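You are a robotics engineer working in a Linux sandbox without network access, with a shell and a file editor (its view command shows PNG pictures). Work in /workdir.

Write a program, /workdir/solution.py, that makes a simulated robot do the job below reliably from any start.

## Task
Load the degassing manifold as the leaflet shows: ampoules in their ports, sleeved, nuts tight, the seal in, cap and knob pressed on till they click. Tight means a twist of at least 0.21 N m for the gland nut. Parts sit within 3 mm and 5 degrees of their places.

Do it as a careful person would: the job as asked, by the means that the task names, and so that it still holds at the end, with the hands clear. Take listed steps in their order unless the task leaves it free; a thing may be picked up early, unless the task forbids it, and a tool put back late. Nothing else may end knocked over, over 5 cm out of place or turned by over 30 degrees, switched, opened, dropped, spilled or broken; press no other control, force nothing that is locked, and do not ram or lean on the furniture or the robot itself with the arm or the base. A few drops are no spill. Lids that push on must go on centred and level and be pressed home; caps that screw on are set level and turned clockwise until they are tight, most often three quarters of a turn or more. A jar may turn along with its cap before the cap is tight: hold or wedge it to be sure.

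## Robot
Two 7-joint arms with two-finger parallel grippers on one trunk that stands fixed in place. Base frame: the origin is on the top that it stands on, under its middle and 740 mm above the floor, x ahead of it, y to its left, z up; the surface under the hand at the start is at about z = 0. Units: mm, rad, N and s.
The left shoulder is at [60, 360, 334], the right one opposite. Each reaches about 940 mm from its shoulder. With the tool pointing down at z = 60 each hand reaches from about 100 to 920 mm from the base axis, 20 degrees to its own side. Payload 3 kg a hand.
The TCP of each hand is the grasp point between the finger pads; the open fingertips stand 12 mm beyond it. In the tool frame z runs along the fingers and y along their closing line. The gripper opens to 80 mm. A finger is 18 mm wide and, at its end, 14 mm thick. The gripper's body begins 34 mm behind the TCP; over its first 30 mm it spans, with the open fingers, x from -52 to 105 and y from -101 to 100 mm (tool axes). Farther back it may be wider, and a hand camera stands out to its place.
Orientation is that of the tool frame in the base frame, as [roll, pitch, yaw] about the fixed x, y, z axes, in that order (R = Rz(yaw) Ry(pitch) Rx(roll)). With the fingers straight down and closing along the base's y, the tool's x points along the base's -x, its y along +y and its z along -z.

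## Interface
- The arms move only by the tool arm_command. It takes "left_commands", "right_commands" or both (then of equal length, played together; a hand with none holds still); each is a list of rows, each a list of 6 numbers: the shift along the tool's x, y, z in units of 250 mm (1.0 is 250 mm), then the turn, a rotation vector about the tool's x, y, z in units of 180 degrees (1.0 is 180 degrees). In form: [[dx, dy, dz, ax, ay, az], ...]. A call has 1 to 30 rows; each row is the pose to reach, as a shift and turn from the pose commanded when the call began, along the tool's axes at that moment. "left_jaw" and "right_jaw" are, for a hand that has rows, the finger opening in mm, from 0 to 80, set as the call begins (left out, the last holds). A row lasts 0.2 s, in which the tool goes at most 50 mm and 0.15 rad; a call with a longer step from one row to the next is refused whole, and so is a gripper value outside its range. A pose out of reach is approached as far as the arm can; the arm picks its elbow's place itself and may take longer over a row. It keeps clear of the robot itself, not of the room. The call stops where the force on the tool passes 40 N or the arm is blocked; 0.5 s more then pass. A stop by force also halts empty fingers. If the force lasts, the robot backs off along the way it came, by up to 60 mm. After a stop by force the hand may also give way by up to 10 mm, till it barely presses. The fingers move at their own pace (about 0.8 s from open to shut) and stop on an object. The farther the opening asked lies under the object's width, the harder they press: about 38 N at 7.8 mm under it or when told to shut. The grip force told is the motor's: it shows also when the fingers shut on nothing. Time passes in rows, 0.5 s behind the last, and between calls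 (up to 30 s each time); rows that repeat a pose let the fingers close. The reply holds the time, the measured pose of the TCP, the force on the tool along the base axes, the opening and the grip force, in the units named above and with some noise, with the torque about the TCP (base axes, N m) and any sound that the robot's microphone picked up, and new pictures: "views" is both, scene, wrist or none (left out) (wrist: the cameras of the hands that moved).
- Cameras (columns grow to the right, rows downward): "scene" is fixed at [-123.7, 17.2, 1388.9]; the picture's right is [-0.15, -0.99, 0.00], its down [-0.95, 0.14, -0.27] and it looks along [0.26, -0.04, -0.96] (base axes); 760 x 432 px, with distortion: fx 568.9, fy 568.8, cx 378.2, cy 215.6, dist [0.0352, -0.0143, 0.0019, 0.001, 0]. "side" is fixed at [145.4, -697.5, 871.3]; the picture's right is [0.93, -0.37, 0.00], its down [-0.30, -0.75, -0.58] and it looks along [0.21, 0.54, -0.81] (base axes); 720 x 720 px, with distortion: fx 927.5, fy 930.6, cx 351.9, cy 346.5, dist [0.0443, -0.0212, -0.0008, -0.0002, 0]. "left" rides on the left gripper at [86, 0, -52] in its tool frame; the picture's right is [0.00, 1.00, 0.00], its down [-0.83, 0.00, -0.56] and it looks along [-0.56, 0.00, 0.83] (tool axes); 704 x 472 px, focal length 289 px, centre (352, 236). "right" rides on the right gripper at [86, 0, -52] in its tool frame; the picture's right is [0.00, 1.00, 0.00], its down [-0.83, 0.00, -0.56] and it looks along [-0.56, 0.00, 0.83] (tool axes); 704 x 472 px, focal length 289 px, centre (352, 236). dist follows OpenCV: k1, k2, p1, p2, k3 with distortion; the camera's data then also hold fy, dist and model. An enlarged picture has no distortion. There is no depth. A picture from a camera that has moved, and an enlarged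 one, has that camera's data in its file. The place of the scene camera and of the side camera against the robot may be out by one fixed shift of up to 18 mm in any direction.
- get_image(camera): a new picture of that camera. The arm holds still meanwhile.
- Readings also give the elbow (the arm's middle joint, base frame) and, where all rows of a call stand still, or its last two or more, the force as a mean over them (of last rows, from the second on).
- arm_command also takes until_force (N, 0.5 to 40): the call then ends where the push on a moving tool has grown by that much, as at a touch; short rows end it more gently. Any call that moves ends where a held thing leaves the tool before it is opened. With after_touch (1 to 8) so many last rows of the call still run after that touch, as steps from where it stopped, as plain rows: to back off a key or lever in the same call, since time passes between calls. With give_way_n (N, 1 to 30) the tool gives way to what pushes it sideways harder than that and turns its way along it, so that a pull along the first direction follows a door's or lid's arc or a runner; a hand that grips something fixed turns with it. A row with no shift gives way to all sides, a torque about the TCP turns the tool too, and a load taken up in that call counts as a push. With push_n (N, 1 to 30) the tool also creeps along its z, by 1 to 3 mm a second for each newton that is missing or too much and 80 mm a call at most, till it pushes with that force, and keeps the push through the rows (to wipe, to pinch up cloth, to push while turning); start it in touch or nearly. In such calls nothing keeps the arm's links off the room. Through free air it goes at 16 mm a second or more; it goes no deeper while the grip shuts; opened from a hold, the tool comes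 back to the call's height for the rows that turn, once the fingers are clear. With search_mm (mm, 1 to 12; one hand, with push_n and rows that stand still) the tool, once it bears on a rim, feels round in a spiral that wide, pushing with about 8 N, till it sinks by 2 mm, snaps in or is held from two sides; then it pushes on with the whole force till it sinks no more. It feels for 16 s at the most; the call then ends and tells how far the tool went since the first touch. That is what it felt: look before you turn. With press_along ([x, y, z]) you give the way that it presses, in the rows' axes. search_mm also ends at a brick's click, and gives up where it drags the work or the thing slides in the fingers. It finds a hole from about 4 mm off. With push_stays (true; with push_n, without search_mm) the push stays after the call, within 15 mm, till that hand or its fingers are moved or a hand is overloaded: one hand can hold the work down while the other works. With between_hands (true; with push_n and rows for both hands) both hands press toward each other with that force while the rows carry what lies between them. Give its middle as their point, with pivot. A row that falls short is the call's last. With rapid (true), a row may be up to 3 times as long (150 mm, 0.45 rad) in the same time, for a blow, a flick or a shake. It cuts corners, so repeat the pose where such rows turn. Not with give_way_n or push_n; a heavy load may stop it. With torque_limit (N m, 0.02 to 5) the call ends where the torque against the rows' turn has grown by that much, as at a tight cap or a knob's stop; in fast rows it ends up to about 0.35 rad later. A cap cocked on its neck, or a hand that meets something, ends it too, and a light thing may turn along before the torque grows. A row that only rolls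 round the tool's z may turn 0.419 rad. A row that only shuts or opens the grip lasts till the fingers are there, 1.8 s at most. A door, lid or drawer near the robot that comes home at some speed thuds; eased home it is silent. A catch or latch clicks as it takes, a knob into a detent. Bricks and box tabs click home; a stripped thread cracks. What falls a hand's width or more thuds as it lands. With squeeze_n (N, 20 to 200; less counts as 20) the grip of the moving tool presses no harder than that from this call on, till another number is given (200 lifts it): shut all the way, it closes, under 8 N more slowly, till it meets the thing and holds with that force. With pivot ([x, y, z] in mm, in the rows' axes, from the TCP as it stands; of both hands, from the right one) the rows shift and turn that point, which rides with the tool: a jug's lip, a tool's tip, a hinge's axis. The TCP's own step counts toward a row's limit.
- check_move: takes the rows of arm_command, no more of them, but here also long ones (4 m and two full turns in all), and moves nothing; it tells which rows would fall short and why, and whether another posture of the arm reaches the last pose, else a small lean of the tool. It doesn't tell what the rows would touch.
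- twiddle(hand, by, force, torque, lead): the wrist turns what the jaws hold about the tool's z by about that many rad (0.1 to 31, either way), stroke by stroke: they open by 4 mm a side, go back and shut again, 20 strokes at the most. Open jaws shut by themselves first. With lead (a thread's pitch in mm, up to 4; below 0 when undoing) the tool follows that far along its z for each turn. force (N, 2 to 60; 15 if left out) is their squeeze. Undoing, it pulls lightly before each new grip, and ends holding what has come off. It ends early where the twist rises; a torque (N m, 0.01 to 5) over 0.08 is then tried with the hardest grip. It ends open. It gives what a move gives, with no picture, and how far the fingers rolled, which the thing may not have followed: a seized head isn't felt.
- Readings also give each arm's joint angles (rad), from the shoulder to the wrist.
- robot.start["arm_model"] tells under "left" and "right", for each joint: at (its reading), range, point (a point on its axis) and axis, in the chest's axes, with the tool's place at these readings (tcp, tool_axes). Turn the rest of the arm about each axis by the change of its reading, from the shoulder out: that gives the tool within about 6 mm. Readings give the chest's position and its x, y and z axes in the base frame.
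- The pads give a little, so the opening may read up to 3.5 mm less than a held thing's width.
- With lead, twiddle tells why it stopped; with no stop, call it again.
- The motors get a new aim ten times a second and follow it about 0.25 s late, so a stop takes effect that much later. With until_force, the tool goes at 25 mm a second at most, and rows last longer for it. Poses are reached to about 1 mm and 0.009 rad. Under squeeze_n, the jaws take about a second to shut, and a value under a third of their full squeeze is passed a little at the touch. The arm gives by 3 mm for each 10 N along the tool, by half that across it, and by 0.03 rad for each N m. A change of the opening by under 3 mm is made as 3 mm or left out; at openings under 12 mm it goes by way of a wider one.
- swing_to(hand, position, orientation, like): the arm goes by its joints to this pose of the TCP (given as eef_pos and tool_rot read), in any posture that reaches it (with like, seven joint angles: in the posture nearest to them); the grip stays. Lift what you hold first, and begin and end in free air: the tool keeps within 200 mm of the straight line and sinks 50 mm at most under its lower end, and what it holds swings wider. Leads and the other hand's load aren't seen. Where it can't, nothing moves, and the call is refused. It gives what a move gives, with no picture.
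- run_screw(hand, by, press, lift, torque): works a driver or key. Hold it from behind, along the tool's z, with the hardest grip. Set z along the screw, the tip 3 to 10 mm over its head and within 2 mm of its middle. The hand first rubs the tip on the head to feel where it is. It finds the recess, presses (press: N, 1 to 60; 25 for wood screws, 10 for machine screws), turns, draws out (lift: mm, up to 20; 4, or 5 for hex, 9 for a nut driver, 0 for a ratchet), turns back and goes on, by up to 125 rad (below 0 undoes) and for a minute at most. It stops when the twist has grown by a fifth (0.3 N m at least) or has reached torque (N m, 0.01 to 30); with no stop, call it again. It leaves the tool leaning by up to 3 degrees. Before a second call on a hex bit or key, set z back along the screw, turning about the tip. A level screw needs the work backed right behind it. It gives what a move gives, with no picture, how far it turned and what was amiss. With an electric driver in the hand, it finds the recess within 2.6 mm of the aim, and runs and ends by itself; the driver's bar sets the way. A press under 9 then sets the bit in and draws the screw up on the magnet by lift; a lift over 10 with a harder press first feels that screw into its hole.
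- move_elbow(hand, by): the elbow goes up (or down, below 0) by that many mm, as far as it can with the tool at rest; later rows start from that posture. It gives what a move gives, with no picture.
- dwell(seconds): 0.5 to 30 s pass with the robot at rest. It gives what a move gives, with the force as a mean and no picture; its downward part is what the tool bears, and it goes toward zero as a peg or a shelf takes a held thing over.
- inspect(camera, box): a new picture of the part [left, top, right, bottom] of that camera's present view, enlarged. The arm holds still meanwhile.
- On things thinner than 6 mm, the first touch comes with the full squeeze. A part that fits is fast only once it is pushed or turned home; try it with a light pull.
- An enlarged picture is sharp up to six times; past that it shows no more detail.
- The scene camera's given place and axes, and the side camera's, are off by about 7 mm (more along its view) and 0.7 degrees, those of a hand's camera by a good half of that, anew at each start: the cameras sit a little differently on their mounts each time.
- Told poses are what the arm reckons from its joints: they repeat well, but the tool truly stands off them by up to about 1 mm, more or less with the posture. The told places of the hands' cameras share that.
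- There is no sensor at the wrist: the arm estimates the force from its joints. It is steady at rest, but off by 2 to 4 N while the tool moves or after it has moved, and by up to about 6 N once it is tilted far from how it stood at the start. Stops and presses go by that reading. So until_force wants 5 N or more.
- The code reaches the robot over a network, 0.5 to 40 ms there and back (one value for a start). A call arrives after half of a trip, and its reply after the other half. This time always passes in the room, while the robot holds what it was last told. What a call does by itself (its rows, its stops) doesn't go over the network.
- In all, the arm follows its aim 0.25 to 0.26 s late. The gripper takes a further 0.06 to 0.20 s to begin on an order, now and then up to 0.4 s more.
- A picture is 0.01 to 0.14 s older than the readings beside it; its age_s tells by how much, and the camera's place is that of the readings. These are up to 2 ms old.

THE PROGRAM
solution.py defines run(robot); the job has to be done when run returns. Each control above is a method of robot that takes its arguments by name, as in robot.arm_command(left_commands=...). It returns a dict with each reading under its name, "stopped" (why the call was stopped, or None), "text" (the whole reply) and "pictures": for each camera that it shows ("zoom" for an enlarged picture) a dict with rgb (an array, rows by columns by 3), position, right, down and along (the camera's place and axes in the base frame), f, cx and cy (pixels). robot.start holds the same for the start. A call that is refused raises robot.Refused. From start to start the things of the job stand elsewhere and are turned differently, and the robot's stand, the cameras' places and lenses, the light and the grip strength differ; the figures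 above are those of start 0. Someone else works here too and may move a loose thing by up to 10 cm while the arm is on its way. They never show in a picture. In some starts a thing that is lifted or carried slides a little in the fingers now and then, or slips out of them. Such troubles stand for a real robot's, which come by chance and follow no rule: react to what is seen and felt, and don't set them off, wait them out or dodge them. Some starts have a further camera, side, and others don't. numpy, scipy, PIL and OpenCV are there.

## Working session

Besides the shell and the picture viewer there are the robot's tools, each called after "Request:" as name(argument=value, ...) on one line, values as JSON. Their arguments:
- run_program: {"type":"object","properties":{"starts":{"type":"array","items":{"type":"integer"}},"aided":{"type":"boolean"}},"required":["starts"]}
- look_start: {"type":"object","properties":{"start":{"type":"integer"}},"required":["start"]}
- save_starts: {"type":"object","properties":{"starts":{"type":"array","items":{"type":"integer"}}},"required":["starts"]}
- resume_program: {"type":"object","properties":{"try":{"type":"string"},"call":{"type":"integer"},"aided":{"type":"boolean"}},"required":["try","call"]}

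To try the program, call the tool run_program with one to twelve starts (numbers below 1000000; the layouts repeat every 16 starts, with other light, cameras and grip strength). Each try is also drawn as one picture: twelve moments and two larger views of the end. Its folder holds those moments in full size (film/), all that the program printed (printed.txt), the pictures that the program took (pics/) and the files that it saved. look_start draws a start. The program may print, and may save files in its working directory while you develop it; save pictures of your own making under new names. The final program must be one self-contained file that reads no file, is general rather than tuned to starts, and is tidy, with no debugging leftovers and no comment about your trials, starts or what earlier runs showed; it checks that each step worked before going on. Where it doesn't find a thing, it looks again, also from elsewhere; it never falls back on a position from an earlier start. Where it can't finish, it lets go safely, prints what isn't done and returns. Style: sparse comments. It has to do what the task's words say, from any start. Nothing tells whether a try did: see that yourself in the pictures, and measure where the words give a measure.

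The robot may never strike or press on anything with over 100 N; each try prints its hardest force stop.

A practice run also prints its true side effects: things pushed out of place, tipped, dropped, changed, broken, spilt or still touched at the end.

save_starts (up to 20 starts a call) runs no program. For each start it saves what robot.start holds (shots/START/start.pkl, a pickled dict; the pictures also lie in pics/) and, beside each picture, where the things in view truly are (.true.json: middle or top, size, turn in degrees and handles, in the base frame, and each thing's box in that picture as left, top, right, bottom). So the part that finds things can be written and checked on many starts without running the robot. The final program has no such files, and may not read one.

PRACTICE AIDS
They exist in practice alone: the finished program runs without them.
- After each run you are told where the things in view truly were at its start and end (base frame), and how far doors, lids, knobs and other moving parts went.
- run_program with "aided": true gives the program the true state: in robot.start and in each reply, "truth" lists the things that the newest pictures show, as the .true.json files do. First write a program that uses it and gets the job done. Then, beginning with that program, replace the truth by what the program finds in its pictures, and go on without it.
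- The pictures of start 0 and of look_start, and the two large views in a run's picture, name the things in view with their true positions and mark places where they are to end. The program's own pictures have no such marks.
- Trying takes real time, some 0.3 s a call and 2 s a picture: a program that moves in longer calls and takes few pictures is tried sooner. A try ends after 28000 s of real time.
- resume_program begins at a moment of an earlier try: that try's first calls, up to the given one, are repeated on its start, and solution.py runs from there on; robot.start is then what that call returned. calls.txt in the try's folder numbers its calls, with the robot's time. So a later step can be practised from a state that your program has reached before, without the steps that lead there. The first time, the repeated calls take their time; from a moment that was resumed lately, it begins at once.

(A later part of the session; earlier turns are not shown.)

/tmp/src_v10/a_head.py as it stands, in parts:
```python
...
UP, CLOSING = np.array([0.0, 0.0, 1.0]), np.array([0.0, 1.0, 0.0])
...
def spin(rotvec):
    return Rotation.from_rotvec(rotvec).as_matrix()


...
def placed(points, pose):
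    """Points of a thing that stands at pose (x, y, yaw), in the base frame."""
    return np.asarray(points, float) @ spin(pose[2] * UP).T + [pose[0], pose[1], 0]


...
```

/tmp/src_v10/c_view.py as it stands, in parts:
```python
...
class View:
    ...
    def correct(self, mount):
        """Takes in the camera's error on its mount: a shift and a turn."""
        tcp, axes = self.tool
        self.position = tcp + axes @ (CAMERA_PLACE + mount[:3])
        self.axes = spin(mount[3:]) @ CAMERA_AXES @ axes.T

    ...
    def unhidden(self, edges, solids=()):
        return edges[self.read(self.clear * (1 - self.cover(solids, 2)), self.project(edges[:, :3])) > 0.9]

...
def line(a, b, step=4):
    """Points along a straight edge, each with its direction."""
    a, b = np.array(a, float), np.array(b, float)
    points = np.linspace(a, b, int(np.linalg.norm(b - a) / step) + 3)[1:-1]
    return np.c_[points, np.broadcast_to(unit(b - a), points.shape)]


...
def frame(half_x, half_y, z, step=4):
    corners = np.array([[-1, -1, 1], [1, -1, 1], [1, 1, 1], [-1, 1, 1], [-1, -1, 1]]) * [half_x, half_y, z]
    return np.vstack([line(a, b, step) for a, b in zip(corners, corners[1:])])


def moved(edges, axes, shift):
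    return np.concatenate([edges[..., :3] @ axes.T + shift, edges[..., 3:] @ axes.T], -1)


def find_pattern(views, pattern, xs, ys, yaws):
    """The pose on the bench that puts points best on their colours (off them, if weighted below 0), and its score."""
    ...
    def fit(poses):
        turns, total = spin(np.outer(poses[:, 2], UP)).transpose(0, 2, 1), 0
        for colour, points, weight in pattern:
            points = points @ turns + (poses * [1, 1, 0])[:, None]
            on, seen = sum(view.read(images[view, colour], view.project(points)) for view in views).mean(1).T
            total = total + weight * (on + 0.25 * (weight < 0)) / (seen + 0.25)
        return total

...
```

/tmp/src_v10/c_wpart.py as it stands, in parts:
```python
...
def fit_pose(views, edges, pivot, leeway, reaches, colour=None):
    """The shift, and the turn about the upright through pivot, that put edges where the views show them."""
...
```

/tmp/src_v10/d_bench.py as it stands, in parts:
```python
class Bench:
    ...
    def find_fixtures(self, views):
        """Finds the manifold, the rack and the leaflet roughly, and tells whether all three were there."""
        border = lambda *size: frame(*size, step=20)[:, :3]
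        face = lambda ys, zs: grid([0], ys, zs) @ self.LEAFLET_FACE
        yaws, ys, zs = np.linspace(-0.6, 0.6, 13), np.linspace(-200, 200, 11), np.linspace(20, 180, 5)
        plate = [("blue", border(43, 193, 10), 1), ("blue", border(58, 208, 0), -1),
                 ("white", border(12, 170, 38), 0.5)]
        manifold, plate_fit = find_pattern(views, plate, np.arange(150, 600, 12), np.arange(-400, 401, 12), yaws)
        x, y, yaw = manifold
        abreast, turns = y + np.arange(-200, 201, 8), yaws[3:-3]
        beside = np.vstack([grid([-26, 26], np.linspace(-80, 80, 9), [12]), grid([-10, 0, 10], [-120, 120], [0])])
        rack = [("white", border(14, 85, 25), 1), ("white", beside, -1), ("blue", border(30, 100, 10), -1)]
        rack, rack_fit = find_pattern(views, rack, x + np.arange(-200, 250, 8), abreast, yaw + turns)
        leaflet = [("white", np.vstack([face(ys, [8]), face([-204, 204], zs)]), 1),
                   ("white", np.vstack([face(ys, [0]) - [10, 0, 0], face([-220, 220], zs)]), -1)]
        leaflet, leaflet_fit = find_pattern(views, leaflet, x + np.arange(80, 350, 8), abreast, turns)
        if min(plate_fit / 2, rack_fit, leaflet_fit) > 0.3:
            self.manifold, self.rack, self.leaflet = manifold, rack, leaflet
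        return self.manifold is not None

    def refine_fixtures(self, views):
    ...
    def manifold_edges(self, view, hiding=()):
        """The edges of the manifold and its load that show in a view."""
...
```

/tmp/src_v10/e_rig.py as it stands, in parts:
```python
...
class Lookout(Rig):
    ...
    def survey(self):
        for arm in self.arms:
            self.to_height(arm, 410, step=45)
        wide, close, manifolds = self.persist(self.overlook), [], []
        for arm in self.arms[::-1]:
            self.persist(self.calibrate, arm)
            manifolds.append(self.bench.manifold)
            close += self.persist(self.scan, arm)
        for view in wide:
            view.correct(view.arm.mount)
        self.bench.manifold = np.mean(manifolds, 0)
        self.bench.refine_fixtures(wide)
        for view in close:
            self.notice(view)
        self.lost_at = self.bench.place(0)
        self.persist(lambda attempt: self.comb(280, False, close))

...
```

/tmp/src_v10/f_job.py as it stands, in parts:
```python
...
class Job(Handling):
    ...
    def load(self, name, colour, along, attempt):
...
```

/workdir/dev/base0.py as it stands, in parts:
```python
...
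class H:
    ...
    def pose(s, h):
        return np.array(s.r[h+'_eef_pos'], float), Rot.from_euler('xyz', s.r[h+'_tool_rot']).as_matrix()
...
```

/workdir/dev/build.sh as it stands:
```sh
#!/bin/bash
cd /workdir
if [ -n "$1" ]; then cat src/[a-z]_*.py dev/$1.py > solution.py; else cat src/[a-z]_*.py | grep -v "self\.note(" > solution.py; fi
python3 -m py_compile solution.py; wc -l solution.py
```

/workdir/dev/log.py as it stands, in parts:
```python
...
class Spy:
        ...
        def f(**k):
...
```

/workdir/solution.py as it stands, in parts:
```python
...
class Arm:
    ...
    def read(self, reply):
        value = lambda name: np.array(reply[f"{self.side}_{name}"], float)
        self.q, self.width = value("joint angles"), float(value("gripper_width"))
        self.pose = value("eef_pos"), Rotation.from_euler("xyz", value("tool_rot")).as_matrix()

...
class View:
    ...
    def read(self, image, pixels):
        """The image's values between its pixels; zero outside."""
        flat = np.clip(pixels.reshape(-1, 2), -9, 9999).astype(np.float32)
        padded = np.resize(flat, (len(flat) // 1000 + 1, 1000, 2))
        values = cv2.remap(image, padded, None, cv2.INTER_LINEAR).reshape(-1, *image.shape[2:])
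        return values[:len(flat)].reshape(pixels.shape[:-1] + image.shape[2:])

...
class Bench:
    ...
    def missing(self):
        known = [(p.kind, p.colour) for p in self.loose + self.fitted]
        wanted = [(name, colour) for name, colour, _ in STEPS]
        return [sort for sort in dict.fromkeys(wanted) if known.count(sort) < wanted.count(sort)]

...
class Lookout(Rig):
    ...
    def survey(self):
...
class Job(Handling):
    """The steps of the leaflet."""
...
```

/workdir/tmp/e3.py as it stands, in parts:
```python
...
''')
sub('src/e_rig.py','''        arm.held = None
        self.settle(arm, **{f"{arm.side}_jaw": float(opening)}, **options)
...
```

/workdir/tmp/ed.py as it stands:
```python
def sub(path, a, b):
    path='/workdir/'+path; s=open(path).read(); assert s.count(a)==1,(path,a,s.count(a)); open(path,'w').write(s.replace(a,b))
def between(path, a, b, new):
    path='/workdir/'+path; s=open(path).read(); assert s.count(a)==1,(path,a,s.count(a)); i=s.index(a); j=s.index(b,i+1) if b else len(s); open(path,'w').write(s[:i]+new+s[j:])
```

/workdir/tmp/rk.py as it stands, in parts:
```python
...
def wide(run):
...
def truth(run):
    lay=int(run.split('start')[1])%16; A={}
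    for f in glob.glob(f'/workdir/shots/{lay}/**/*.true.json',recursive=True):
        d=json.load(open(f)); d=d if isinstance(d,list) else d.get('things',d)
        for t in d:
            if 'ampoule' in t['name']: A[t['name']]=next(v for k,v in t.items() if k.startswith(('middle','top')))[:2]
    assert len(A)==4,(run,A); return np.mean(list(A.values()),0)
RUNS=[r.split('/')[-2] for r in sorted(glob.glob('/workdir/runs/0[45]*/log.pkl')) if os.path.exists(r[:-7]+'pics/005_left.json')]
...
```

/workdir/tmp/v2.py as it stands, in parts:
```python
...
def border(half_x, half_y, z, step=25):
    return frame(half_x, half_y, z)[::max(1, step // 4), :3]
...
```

```bash
cd /workdir && sed -i "s/('middle','top')/('centre',)/" tmp/rk.py; python3 tmp/rk.py
```

```text
66
040_start48 rough [ 1. -9.] fine [-0.7  0.1] 0.001
040_start52 rough [-1. -6.] fine [-1.5 -3.3] -0.0
040_start63 rough [2. 2.] fine [-0.7 -2.5] -0.006
045_start85 rough [ 1. -7.] fine [-1.6 -2.8] -0.008
048_start230 rough [-4. -2.] fine [-1.7 -3.8] -0.002
050_start3 rough [1. 9.] fine [-2.5  2.7] 0.006
051_start242 rough [-7.  1.] fine [-3.3 -1.6] 0.008
053_start265 rough [-4. -8.] fine [-0.4  0.4] -0.013
055_start261 rough [-4.  7.] fine [-2.8  2. ] 0.003
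055_start280 rough [ -1. -13.] fine [-1.9 -1. ] -0.002
056_start300 rough [ -5. -18.] fine [ -1.2 -16.7] -0.011
```

```bash
cd /workdir && cat > tmp/e4.py <<'EOF'
from ed import *
between('src/d_bench.py','    def refine_fixtures(self, views):','    def manifold_edges(','''    def refine_fixtures(self, views):
        def refine(pose, edges, solid):
            pivot, shown = pose * [1, 1, 0], {}
            for view in views:
                shown[view] = found = view.unhidden(moved(edges, spin(pose[2] * UP), pivot))
                if solid:
                    found[:, 2] *= (np.cross(found[:, 3:], UP) * (view.position - found[:, :3])).sum(1) < 0
            shift, turn, share = fit_pose(views, shown, pivot, np.array([10, 10, 0, 0.05]), (14, 8, 4, 3), "white")
            return pose + np.r_[shift[:2], turn], share

        half_rack = np.vstack([line([18, -89, 25], [18, 89, 25]), line([12, 113, 3], [-12, 113, 3], 1)])
        rack_edges = np.vstack([half_rack, moved(half_rack, spin(np.pi * UP), 0)])
        # The rough search tells little of where the rack stands along its length.
        fits = [refine(self.rack + [0, along, 0], rack_edges, True) for along in range(-30, 31, 10)]
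        self.rack = max(fits, key=lambda fit: fit[1])[0]
        corners = np.array([[0, 210, 200], [0, 210, 0], [0, -210, 0], [0, -210, 200]]) @ self.LEAFLET_FACE
        self.leaflet = refine(self.leaflet, np.vstack([line(a, b) for a, b in zip(corners, corners[1:])]), False)[0]

''')
EOF
cd tmp && python3 e4.py && cd .. && bash dev/build.sh log && cat > tmp/rk2.py <<'EOF'
from rk import *
rng=np.random.default_rng(0); E=[]
for run in RUNS[int(sys.argv[1])::2]:
    try: j,V,m,rough,fine=wide(run)
    except Exception as e: print(run,'skip',repr(e)[:50]); continue
    if len(m)<2: continue
    for v in V: v.correct(m[v.arm.side])
    b=j.bench; t=truth(run); out=[]
    for d in (0,-20,20):
        b.manifold=fine[0]; b.rack=rough[1]+[0,d,0]; b.leaflet=rough[2]; b.refine_fixtures(V); out.append(b.rack[:2]-t)
    E.append(out)
    if abs(np.array(out)).max()>3: print(run,np.round(fine[1][:2]-t,1),np.round(out,1).tolist(),flush=True)
print(len(E),abs(np.array(E)).max(0))
EOF
cd tmp; export OMP_NUM_THREADS=1 OPENBLAS_NUM_THREADS=1; (timeout 500 python3 rk2.py 0 & timeout 500 python3 rk2.py 1; wait)
```

```text
1821 solution.py
040_start54 [-0.5  0.1] [[0.6, -31.0], [0.6, -31.0], [0.3, 0.5]]
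044_start64 [-1.6  0.2] [[-3.3, 1.5], [-3.3, 1.5], [-3.3, 1.5]]
051_start242 [-3.3 -1.6] [[-3.5, -1.3], [-3.5, -1.3], [-3.5, -1.3]]
051_start246 [-2.2 -0.9] [[-0.8, -33.3], [-0.7, -33.4], [-1.1, -2.0]]
055_start256 [-0.7 -1.4] [[-3.8, 0.0], [-3.8, 0.0], [-3.8, 0.0]]
33 [[ 3.83 30.97]
 [ 3.83 30.97]
 [ 3.83  2.8 ]]
33 [[ 3.26 33.31]
 [ 3.26 33.35]
 [ 3.26  2.91]]
```

```bash
cd /workdir && cp /tmp/src_v10/d_bench.py src/d_bench.py && bash dev/build.sh log && cat > tmp/rk3.py <<'EOF'
from rk import *
grid=g.grid; border=lambda *s: g.frame(*s,step=20)[:,:3]
sides=grid([-26,26],np.linspace(-80,80,9),[12])
P={'old':[("white",border(14,85,25),1),("white",np.vstack([sides,grid([-10,0,10],[-120,120],[0])]),-1),("blue",border(30,100,10),-1)],
 'a':[("white",border(14,85,25),1),("white",sides,-.6),("white",grid([-8,8],[-108,-98,98,108],[3]),.4),("white",grid([-8,0,8],[-130,-120,120,130],[0]),-.4),("blue",border(30,100,10),-1)],
 'b':[("white",border(14,85,25),.6),("white",sides,-.6),("white",grid([-8,0,8],[-110,-104,104,110],[3]),.4),("white",grid([-8,0,8],[-124,-117,117,124],[3]),-.4),("blue",border(30,100,10),-1)],
}
E={}
for run in RUNS[int(sys.argv[1])::2]:
    try: j,V,m,rough,fine=wide(run)
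    except Exception as e: print(run,'skip',repr(e)[:50]); continue
    if len(m)<2: continue
    x,y,yaw=rough[0]; t=truth(run); b=j.bench; row=[]
    for corr in (0,1):
      if corr:
        for v in V: v.correct(m[v.arm.side])
      for k,p in P.items():
        r,s=g.find_pattern(V,p,x+np.arange(60,200,8),y+np.arange(-80,81,8),yaw+np.linspace(-.6,.6,13)[3:-3]); E.setdefault((k,corr),[]).append(np.r_[r[:2]-t,r[2],s])
for k,e in E.items(): e=np.array(e); print(k,len(e),'x',np.sort(abs(e[:,0]))[-3:].round(),'y',np.sort(abs(e[:,1]))[-5:].round(),'yaw',abs(e[:,2]).max().round(3),'score',e[:,3].min().round(2))
EOF
cd tmp; export OMP_NUM_THREADS=1 OPENBLAS_NUM_THREADS=1; (timeout 500 python3 rk3.py 0 & timeout 500 python3 rk3.py 1; wait)
```

```text
1818 solution.py
('old', 0) 33 x [5. 6. 8.] y [ 6.  7.  8.  8. 12.] yaw 0.036 score 0.31
('a', 0) 33 x [5. 6. 8.] y [6. 6. 7. 8. 9.] yaw 0.036 score 0.61
('b', 0) 33 x [5. 6. 8.] y [6. 6. 7. 7. 8.] yaw 0.036 score 0.27
('old', 1) 33 x [3. 3. 3.] y [5. 6. 6. 6. 7.] yaw 0.054 score 0.54
('a', 1) 33 x [3. 3. 3.] y [4. 4. 4. 5. 5.] yaw 0.024 score 0.89
('b', 1) 33 x [3. 3. 4.] y [2. 2. 2. 3. 5.] yaw 0.036 score 0.55
('old', 0) 33 x [6. 6. 9.] y [ 6.  6.  6.  8. 17.] yaw 0.042 score 0.36
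('a', 0) 33 x [6. 6. 9.] y [ 6.  6.  6. 11. 12.] yaw 0.018 score 0.62
('b', 0) 33 x [6. 6. 8.] y [5. 6. 6. 6. 8.] yaw 0.036 score 0.29
('old', 1) 33 x [3. 3. 4.] y [5. 5. 5. 6. 6.] yaw 0.024 score 0.55
('a', 1) 33 x [3. 3. 3.] y [3. 4. 4. 4. 5.] yaw 0.024 score 0.9
('b', 1) 33 x [3. 3. 3.] y [3. 3. 3. 3. 3.] yaw 0.018 score 0.55
```

```bash
cd /workdir && cat > tmp/rk3.py <<'EOF'
from rk import *
grid=g.grid; border=lambda *s: g.frame(*s,step=20)[:,:3]
sides=grid([-26,26],np.linspace(-80,80,9),[12])
P={'old':[("white",border(14,85,25),1),("white",np.vstack([sides,grid([-10,0,10],[-120,120],[0])]),-1),("blue",border(30,100,10),-1)],
 'b':[("white",border(14,85,25),.6),("white",sides,-.6),("white",grid([-8,0,8],[-110,-104,104,110],[3]),.4),("white",grid([-8,0,8],[-124,-117,117,124],[3]),-.4),("blue",border(30,100,10),-1)],
 'c':[("white",border(14,85,25),.7),("white",grid([-30,30],np.linspace(-80,80,9),[12]),-.6),("white",grid([-8,0,8],[-110,-104,104,110],[3]),.3),("white",grid([-8,0,8],[-126,-118,118,126],[3]),-.4),("blue",border(30,100,10),-1)],
}
E={}
for run in RUNS[int(sys.argv[1])::2]:
    try: j,V,m,rough,fine=wide(run)
    except Exception as e: print(run,'skip',repr(e)[:50]); continue
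    if len(m)<2: continue
    x,y,yaw=rough[0]; t=truth(run); b=j.bench; row=[]
    for corr in (0,1):
      if corr:
        for v in V: v.correct(m[v.arm.side])
      for k,p in P.items():
        xs=x+np.arange(-200,250,8); ys=y+np.arange(-200,201,8); yw=yaw+np.linspace(-.6,.6,13)[3:-3]; nr=abs(xs-t[0])<40
        r,s=g.find_pattern(V,p,xs[nr],ys,yw); f=g.find_pattern(V,p,xs[~nr],ys,yw); f=f[1] if abs(f[0][0]-t[0])>20 else -1
        E.setdefault((k,corr),[]).append(np.r_[r[:2]-t,r[2],s,f])
for k,e in E.items(): e=np.array(e); print(k,len(e),'x',np.sort(abs(e[:,0]))[-3:].round(),'y',np.sort(abs(e[:,1]))[-5:].round(),'score',np.sort(e[:,3])[:3].round(2),'false',np.sort(e[:,4])[-3:].round(2),'margin',np.sort(e[:,3]-e[:,4])[:3].round(2))
EOF
cd tmp; export OMP_NUM_THREADS=1 OPENBLAS_NUM_THREADS=1; (timeout 500 python3 rk3.py 0 & timeout 500 python3 rk3.py 1; wait)
```

```text
('old', 0) 33 x [7. 7. 9.] y [ 6.  6.  8. 10. 15.] score [0.37 0.4  0.41] false [0.27 0.3  0.34] margin [0.16 0.2  0.21]
('b', 0) 33 x [7. 7. 9.] y [6. 6. 6. 7. 8.] score [0.3  0.34 0.4 ] false [0.21 0.23 0.23] margin [0.17 0.22 0.26]
('c', 0) 33 x [ 5.  7. 10.] y [5. 6. 6. 7. 7.] score [0.39 0.39 0.47] false [0.23 0.24 0.24] margin [0.22 0.28 0.29]
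('old', 1) 33 x [2. 3. 3.] y [5. 5. 5. 5. 6.] score [0.55 0.55 0.56] false [0.32 0.32 0.35] margin [0.27 0.28 0.29]
('b', 1) 33 x [3. 3. 4.] y [2. 3. 3. 3. 3.] score [0.55 0.57 0.57] false [0.26 0.26 0.28] margin [0.35 0.37 0.38]
('c', 1) 33 x [3. 4. 4.] y [2. 2. 3. 3. 3.] score [0.59 0.59 0.59] false [0.25 0.26 0.27] margin [0.37 0.37 0.38]
('old', 0) 33 x [5. 6. 9.] y [6. 7. 8. 8. 9.] score [0.32 0.42 0.43] false [0.36 0.36 0.38] margin [0.05 0.14 0.18]
('b', 0) 33 x [6. 6. 7.] y [5. 6. 7. 7. 7.] score [0.28 0.37 0.38] false [0.22 0.22 0.23] margin [0.19 0.21 0.22]
('c', 0) 33 x [6. 7. 9.] y [5. 6. 6. 7. 9.] score [0.38 0.4  0.41] false [0.22 0.25 0.29] margin [0.26 0.27 0.27]
('old', 1) 33 x [2. 3. 4.] y [5. 5. 6. 7. 7.] score [0.54 0.54 0.57] false [0.35 0.35 0.36] margin [0.26 0.28 0.3 ]
('b', 1) 33 x [3. 4. 4.] y [2. 2. 2. 3. 5.] score [0.55 0.56 0.58] false [0.23 0.25 0.25] margin [0.37 0.38 0.39]
('c', 1) 33 x [4. 4. 4.] y [2. 2. 2. 3. 5.] score [0.57 0.58 0.59] false [0.23 0.23 0.25] margin [0.37 0.39 0.39]
```

```bash
cd /workdir && cat > tmp/e5.py <<'EOF'
from ed import *
sub('src/d_bench.py','''        beside = np.vstack([grid([-26, 26], np.linspace(-80, 80, 9), [12]), grid([-10, 0, 10], [-120, 120], [0])])
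        rack = [("white", border(14, 85, 25), 1), ("white", beside, -1), ("blue", border(30, 100, 10), -1)]
''','''        ends = lambda near, far: grid([-8, 0, 8], [-far, -near, near, far], [3])
        rack = [("white", border(14, 85, 25), 0.7), ("white", grid([-30, 30], np.linspace(-80, 80, 9), [12]), -0.6),
                ("white", ends(104, 110), 0.3), ("white", ends(118, 126), -0.4), ("blue", border(30, 100, 10), -1)]
''')
sub('src/e_rig.py','''        self.bench.manifold = np.mean(manifolds, 0)
''','''        self.bench.find_fixtures(wide)
        self.bench.manifold = np.mean(manifolds, 0)
''')
EOF
cd tmp && python3 e5.py && cd .. && bash dev/build.sh log && cat > tmp/rk2.py <<'EOF'
from rk import *
E=[]
def leaf(run):
    lay=int(run.split('start')[1])%16
    for f in glob.glob(f'/workdir/shots/{lay}/**/*.true.json',recursive=True):
        for t in json.load(open(f))['things']:
            if 'leaflet' in t['name']: return np.r_[t['centre'][:2],np.radians(t['yaw']+90)]
for run in RUNS[int(sys.argv[1])::2]:
    j,V,m,rough,fine=wide(run); b=j.bench; t=truth(run); b.manifold=None
    ok=b.find_fixtures(V)
    if not ok: print(run,'not found'); continue
    first=b.manifold[:2]-fine[0][:2]
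    for v in V: v.correct(m[v.arm.side])
    b.find_fixtures(V); r=b.rack[:2]-t; b.manifold=fine[0]; b.refine_fixtures(V); l=leaf(run)
    e=np.r_[first,r,b.rack[:2]-t,b.rack[2],g.placed([96,0,0],b.leaflet)[:2]-l[:2],b.leaflet[2]-l[2],g.placed([96,0,0],fine[2])[:2]-l[:2]]; E.append(e)
    if abs(e[4:6]).max()>3.2 or abs(e[7:9]).max()>6: print(run,np.round(e,2),flush=True)
print(len(E),np.round(abs(np.array(E)).max(0),2))
EOF
cd tmp; export OMP_NUM_THREADS=1 OPENBLAS_NUM_THREADS=1; (timeout 500 python3 rk2.py 0 & timeout 500 python3 rk2.py 1; wait); cd ..; bash tmp/sum.sh 056 | grep -v "stopped in row" | cut -c1-200 | head -80
```

```text
1820 solution.py
040_start52 [-1.55  0.92 -4.    1.   -1.46  3.55  0.   -0.22 -1.3  -0.   -0.64 -1.36]
044_start64 [-2.39  7.47 -2.    2.   -3.24  1.5   0.    1.82  2.46  0.01  0.27  1.87]
051_start242 [-4.98 -0.62 -4.   -1.   -3.37 -1.34  0.02  0.29 -2.5  -0.   -1.31 -2.63]
055_start256 [-5.39  1.06 -4.    0.   -3.74  0.02 -0.    1.6   1.53  0.    0.78 -0.07]
33 [7.13 7.47 4.   5.   3.24 2.91 0.01 3.85 4.2  0.02 2.19 3.73]
33 [5.58 8.08 4.   3.   3.74 3.55 0.02 3.38 3.98 0.02 2.66 3.15]
== runs/056_start290 END loads=15 cpu 100.8
319 472.6 MISHAP load 0 the sleeve has been moved
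== runs/056_start300 END loads=0 
Not done: green ampoule, red ampoule, yellow ampoule, blue ampoule, white sleeve, white sleeve, white sleeve, white sleeve, brass nut, brass nut, brass nut, brass nut, brown seal, blue cap, orange kno
== runs/056_start301 END loads=15 cpu 31.0
== runs/056_start302 END loads=15 cpu 61.2
592 802.7 thumb 0.20000000000000284 [1.9, 1.4, 1.9] True
== runs/056_start303 END loads=15 cpu 39.5
131 160.6 MISHAP load 0 the sleeve has been moved
377 501.7 MISHAP load 0 the left arm was held up
== runs/056_start306 END loads=15 cpu 88.6
38 50.4 MISHAP clear_corners 0 the nut has been moved
== runs/056_start307 END loads=15 cpu 40.5
135 167.0 MISHAP load 0 the sleeve has been moved
417 551.7 swing_to ['stopped (left hand): the held thing left the tool; the commanded pose ']
418 553.2 MISHAP load 0 the part slipped out of the fingers
== runs/056_start308 END loads=15 cpu 46.8
233 307.1 swing_to ['stopped (left hand): the held thing left the tool; the commanded pose ']
234 308.6 MISHAP load 0 the part slipped out of the fingers
== runs/056_start309 END loads=15 cpu 41.1
== runs/056_start312 END loads=15 cpu 38.2
== runs/056_start313 END loads=15 cpu 67.3
21 22.6 MISHAP calibrate 0 there is no place to look from
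== runs/056_start314 END loads=15 cpu 100.8
21 23.9 MISHAP calibrate 0 there is no place to look from
75 114.9 MISHAP clear_corners 0 the right arm cannot get there
84 131.5 MISHAP clear_corners 1 the right arm cannot get there
291 431.7 MISHAP load 0 the sleeve was not in the fingers
295 435.4 MISHAP load 1 the sleeve has been moved
```

```bash
cd /workdir && awk '$1>=364 && $1<=392' runs/056_start303/out.txt | cut -c1-330; echo; awk '$1>=578 && $1<=598' runs/056_start302/out.txt | cut -c1-200; echo; for f in runs/056_*/out.txt; do echo "$(basename $(dirname $f)) refused $(grep -c 'swing False' $f) behind $(grep 'swing True' $f | sed 's/.*\(left\|right\) \[ *//' | awk '$1+0<-60' | wc -l) cantget $(grep -c 'cannot get' $f) gazes $(grep -c ' gaze ' $f)"; done; grep 'swing True' runs/056_start300/out.txt | sed 's/\[ */[/' | awk '{x=substr($6,2)+0; if (x<-100) print}' | cut -c1-120 | head -20
```

```text
375 FORCE arm_command ['stopped in row 2 (left hand): the force on the tool passed its limit at 40 N (the readings are from after the stop); the commanded pose is now the measured one'] [336.   69.6  71.5] [ 1.31  0.2  -0.43  2.7   0.31  0.27  1.09] [ 1.2 -1.   0.9] goal 0
375 499.5 arm_command ['stopped in row 2 (left hand): the force on the tool passed its limit a']
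377 501.7 MISHAP load 0 the left arm was held up
377 501.7 == load nut brass -31 1 cpu 31.2
378 504.7   swing True left [370. 330. 550.] [ 0.1  -0.72  0.    2.16  0.    1.7   0.1 ]
379 506.9   swing True right [336.  69. 148.] [ 1.    0.19 -0.    2.37 -0.    0.59  0.21]
387 515.5 w 30.6 0 0.11 28.2
388 516.4 w 30.6 0 -0.07 27.9
389 517.3 w 30.6 0 -0.09 28.8

578 782.2   swing True left [ 368. -273.  229.] [ 1.11  0.58  0.01  1.51 -0.01  1.05 -0.38]
579 783.6   swing True left [ 337. -355.  108.] [ 1.2   0.98  0.    1.14 -0.    1.03 -0.63]
582 785.5 aim <orange knob [-0.1 -0.1 16. ] [ 0. -0. -1.]> [ 334.85 -200.25    0.  ] [-0.28  0.01  0.39]
584 790.5 seated [ 0.32 -0.59 54.89] [0.0, 0.8, 1.7] False
587 793.4   swing True left [ 335. -355.  108.] [ 1.2   0.97  0.    1.15 -0.    1.02 -0.63]
592 802.7 arm_command ['heard: snap']
592 802.7 thumb 0.20000000000000284 [1.9, 1.4, 1.9] True
596 805.9 verify 0.8473739000780313
597 807.7   swing True left [ 368. -273.  229.] [ 1.11  0.58  0.01  1.51 -0.01  1.05 -0.38]
598 810.5   swing True left [370. 330. 550.] [ 0.1  -0.72  0.    2.16  0.    1.7   0.1 ]

056_start290 refused 0 behind 0 cantget 0 gazes 0
056_start300 refused 3 behind 13 cantget 0 gazes 139
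056_start301 refused 0 behind 0 cantget 0 gazes 1
056_start302 refused 0 behind 0 cantget 0 gazes 1
056_start303 refused 0 behind 0 cantget 0 gazes 0
056_start306 refused 0 behind 0 cantget 0 gazes 1
056_start307 refused 0 behind 0 cantget 0 gazes 2
056_start308 refused 0 behind 0 cantget 0 gazes 1
056_start309 refused 0 behind 0 cantget 0 gazes 0
056_start312 refused 0 behind 0 cantget 0 gazes 0
056_start313 refused 8 behind 0 cantget 0 gazes 0
056_start314 refused 6 behind 1 cantget 2 gazes 2
40 53.3   swing True left [-143.  192.  199.] [ 2.49 -0.43  0.    2.84 -0.08  1.12 -0.14]
85 133.3   swing True right [-231. -357.  199.] [-2.6  -0.38 -0.53  2.75 -0.27  1.14  0.02]
148 238.5   swing True left [-189.  348.  199.] [ 2.66 -0.54  0.51  2.88  0.19  1.15 -0.32]
182 301.6   swing True right [-190. -371.  199.] [-2.79 -0.6  -0.52  2.94 -0.04  1.06  0.71]
262 443.0   swing True left [-182.  342.  134.] [ 2.53 -0.33  0.52  2.95  0.38  0.91  0.06]
293 500.0   swing True left [-104.  692.  134.] [-1.98  0.05 -0.01  2.55 -0.1   0.94 -0.14]
390 646.6   swing True left [-214.  468.  169.] [-2.17 -0.3  -0.54  2.78 -0.35  1.02 -0.14]
505 837.0   swing True left [-232.  394.  119.] [ 2.68 -0.11  0.54  2.8   0.28  0.83  0.15]
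```

```bash
cd /workdir && rm -rf /tmp/src_v11; cp -r src /tmp/src_v11; bash dev/build.sh log && cat >> solution.py <<'EOF'
def only_survey(s):
    s.survey(); b = s.bench
    pickle.dump(dict(fix=(b.manifold, b.rack, b.leaflet), loose=[(p.kind, p.colour, p.foot, p.axis) for p in b.loose], mounts=[a.mount for a in s.arms]), open('survey.pkl', 'wb'))
    print('survey only; missing', b.missing())
Job.do = only_survey
Job.withdraw = lambda s, a: None
EOF
cat > tmp/sv.py <<'EOF'
import sys,glob,json,pickle,numpy as np
def truth(lay):
    T={}
    for f in glob.glob(f'/workdir/shots/{lay}/**/*.true.json',recursive=True):
        for t in json.load(open(f))['things']: T[t['name'],tuple(np.round(t['centre']))]=t
    return list(T.values())
K={'seal sleeve':'sleeve','port seal':'seal','gland nut':'nut','port cap':'cap','vent knob':'knob'}
for run in sorted(r for a in sys.argv[1:] for r in glob.glob(f'/workdir/runs/{a}_*')):
    out=open(run+'/out.txt').read()
    try: S=pickle.load(open(run+'/survey.pkl','rb'))
    except Exception: print(run,'NO SURVEY',out[-300:]); continue
    T=[t for t in truth(int(run.split('start')[1])%16) if 'leaflet' not in t['name']]; bad=[]; worst=0; L=list(S['loose'])
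    for t in T:
        k=K.get(t['name'],'ampoule'); c=[p for p in L if p[0]==k and (k!='ampoule' or p[1] in t['name'])]
        d=[np.hypot(*(p[2][:2]-t['centre'][:2])) for p in c]
        if not d or min(d)>7 or c[int(np.argmin(d))][3][2]<.9: bad.append((t['name'],t['centre'][:2],round(min(d,default=-1))))
        else: worst=max(worst,min(d)); q=c[int(np.argmin(d))]; L=[p for p in L if p is not q]
    rack=np.mean([t['centre'][:2] for t in T if 'ampoule' in t['name']],0)
    print(run.split('/')[-1],'n',len(T),'worst',round(worst,1),'rack',np.round(S['fix'][1][:2]-rack,1),'man',np.round(S['fix'][0][:2]-rack+[120,0],1),'gazes',out.count(' gaze '),'mishaps',[l.split(' ',3)[3][:40] for l in out.split('\n') if 'MISHAP' in l],'BAD' if bad or L else '',bad or '',[(p[0],p[1],np.round(p[2])) for p in L] or '')
EOF
```

```text
1820 solution.py
```

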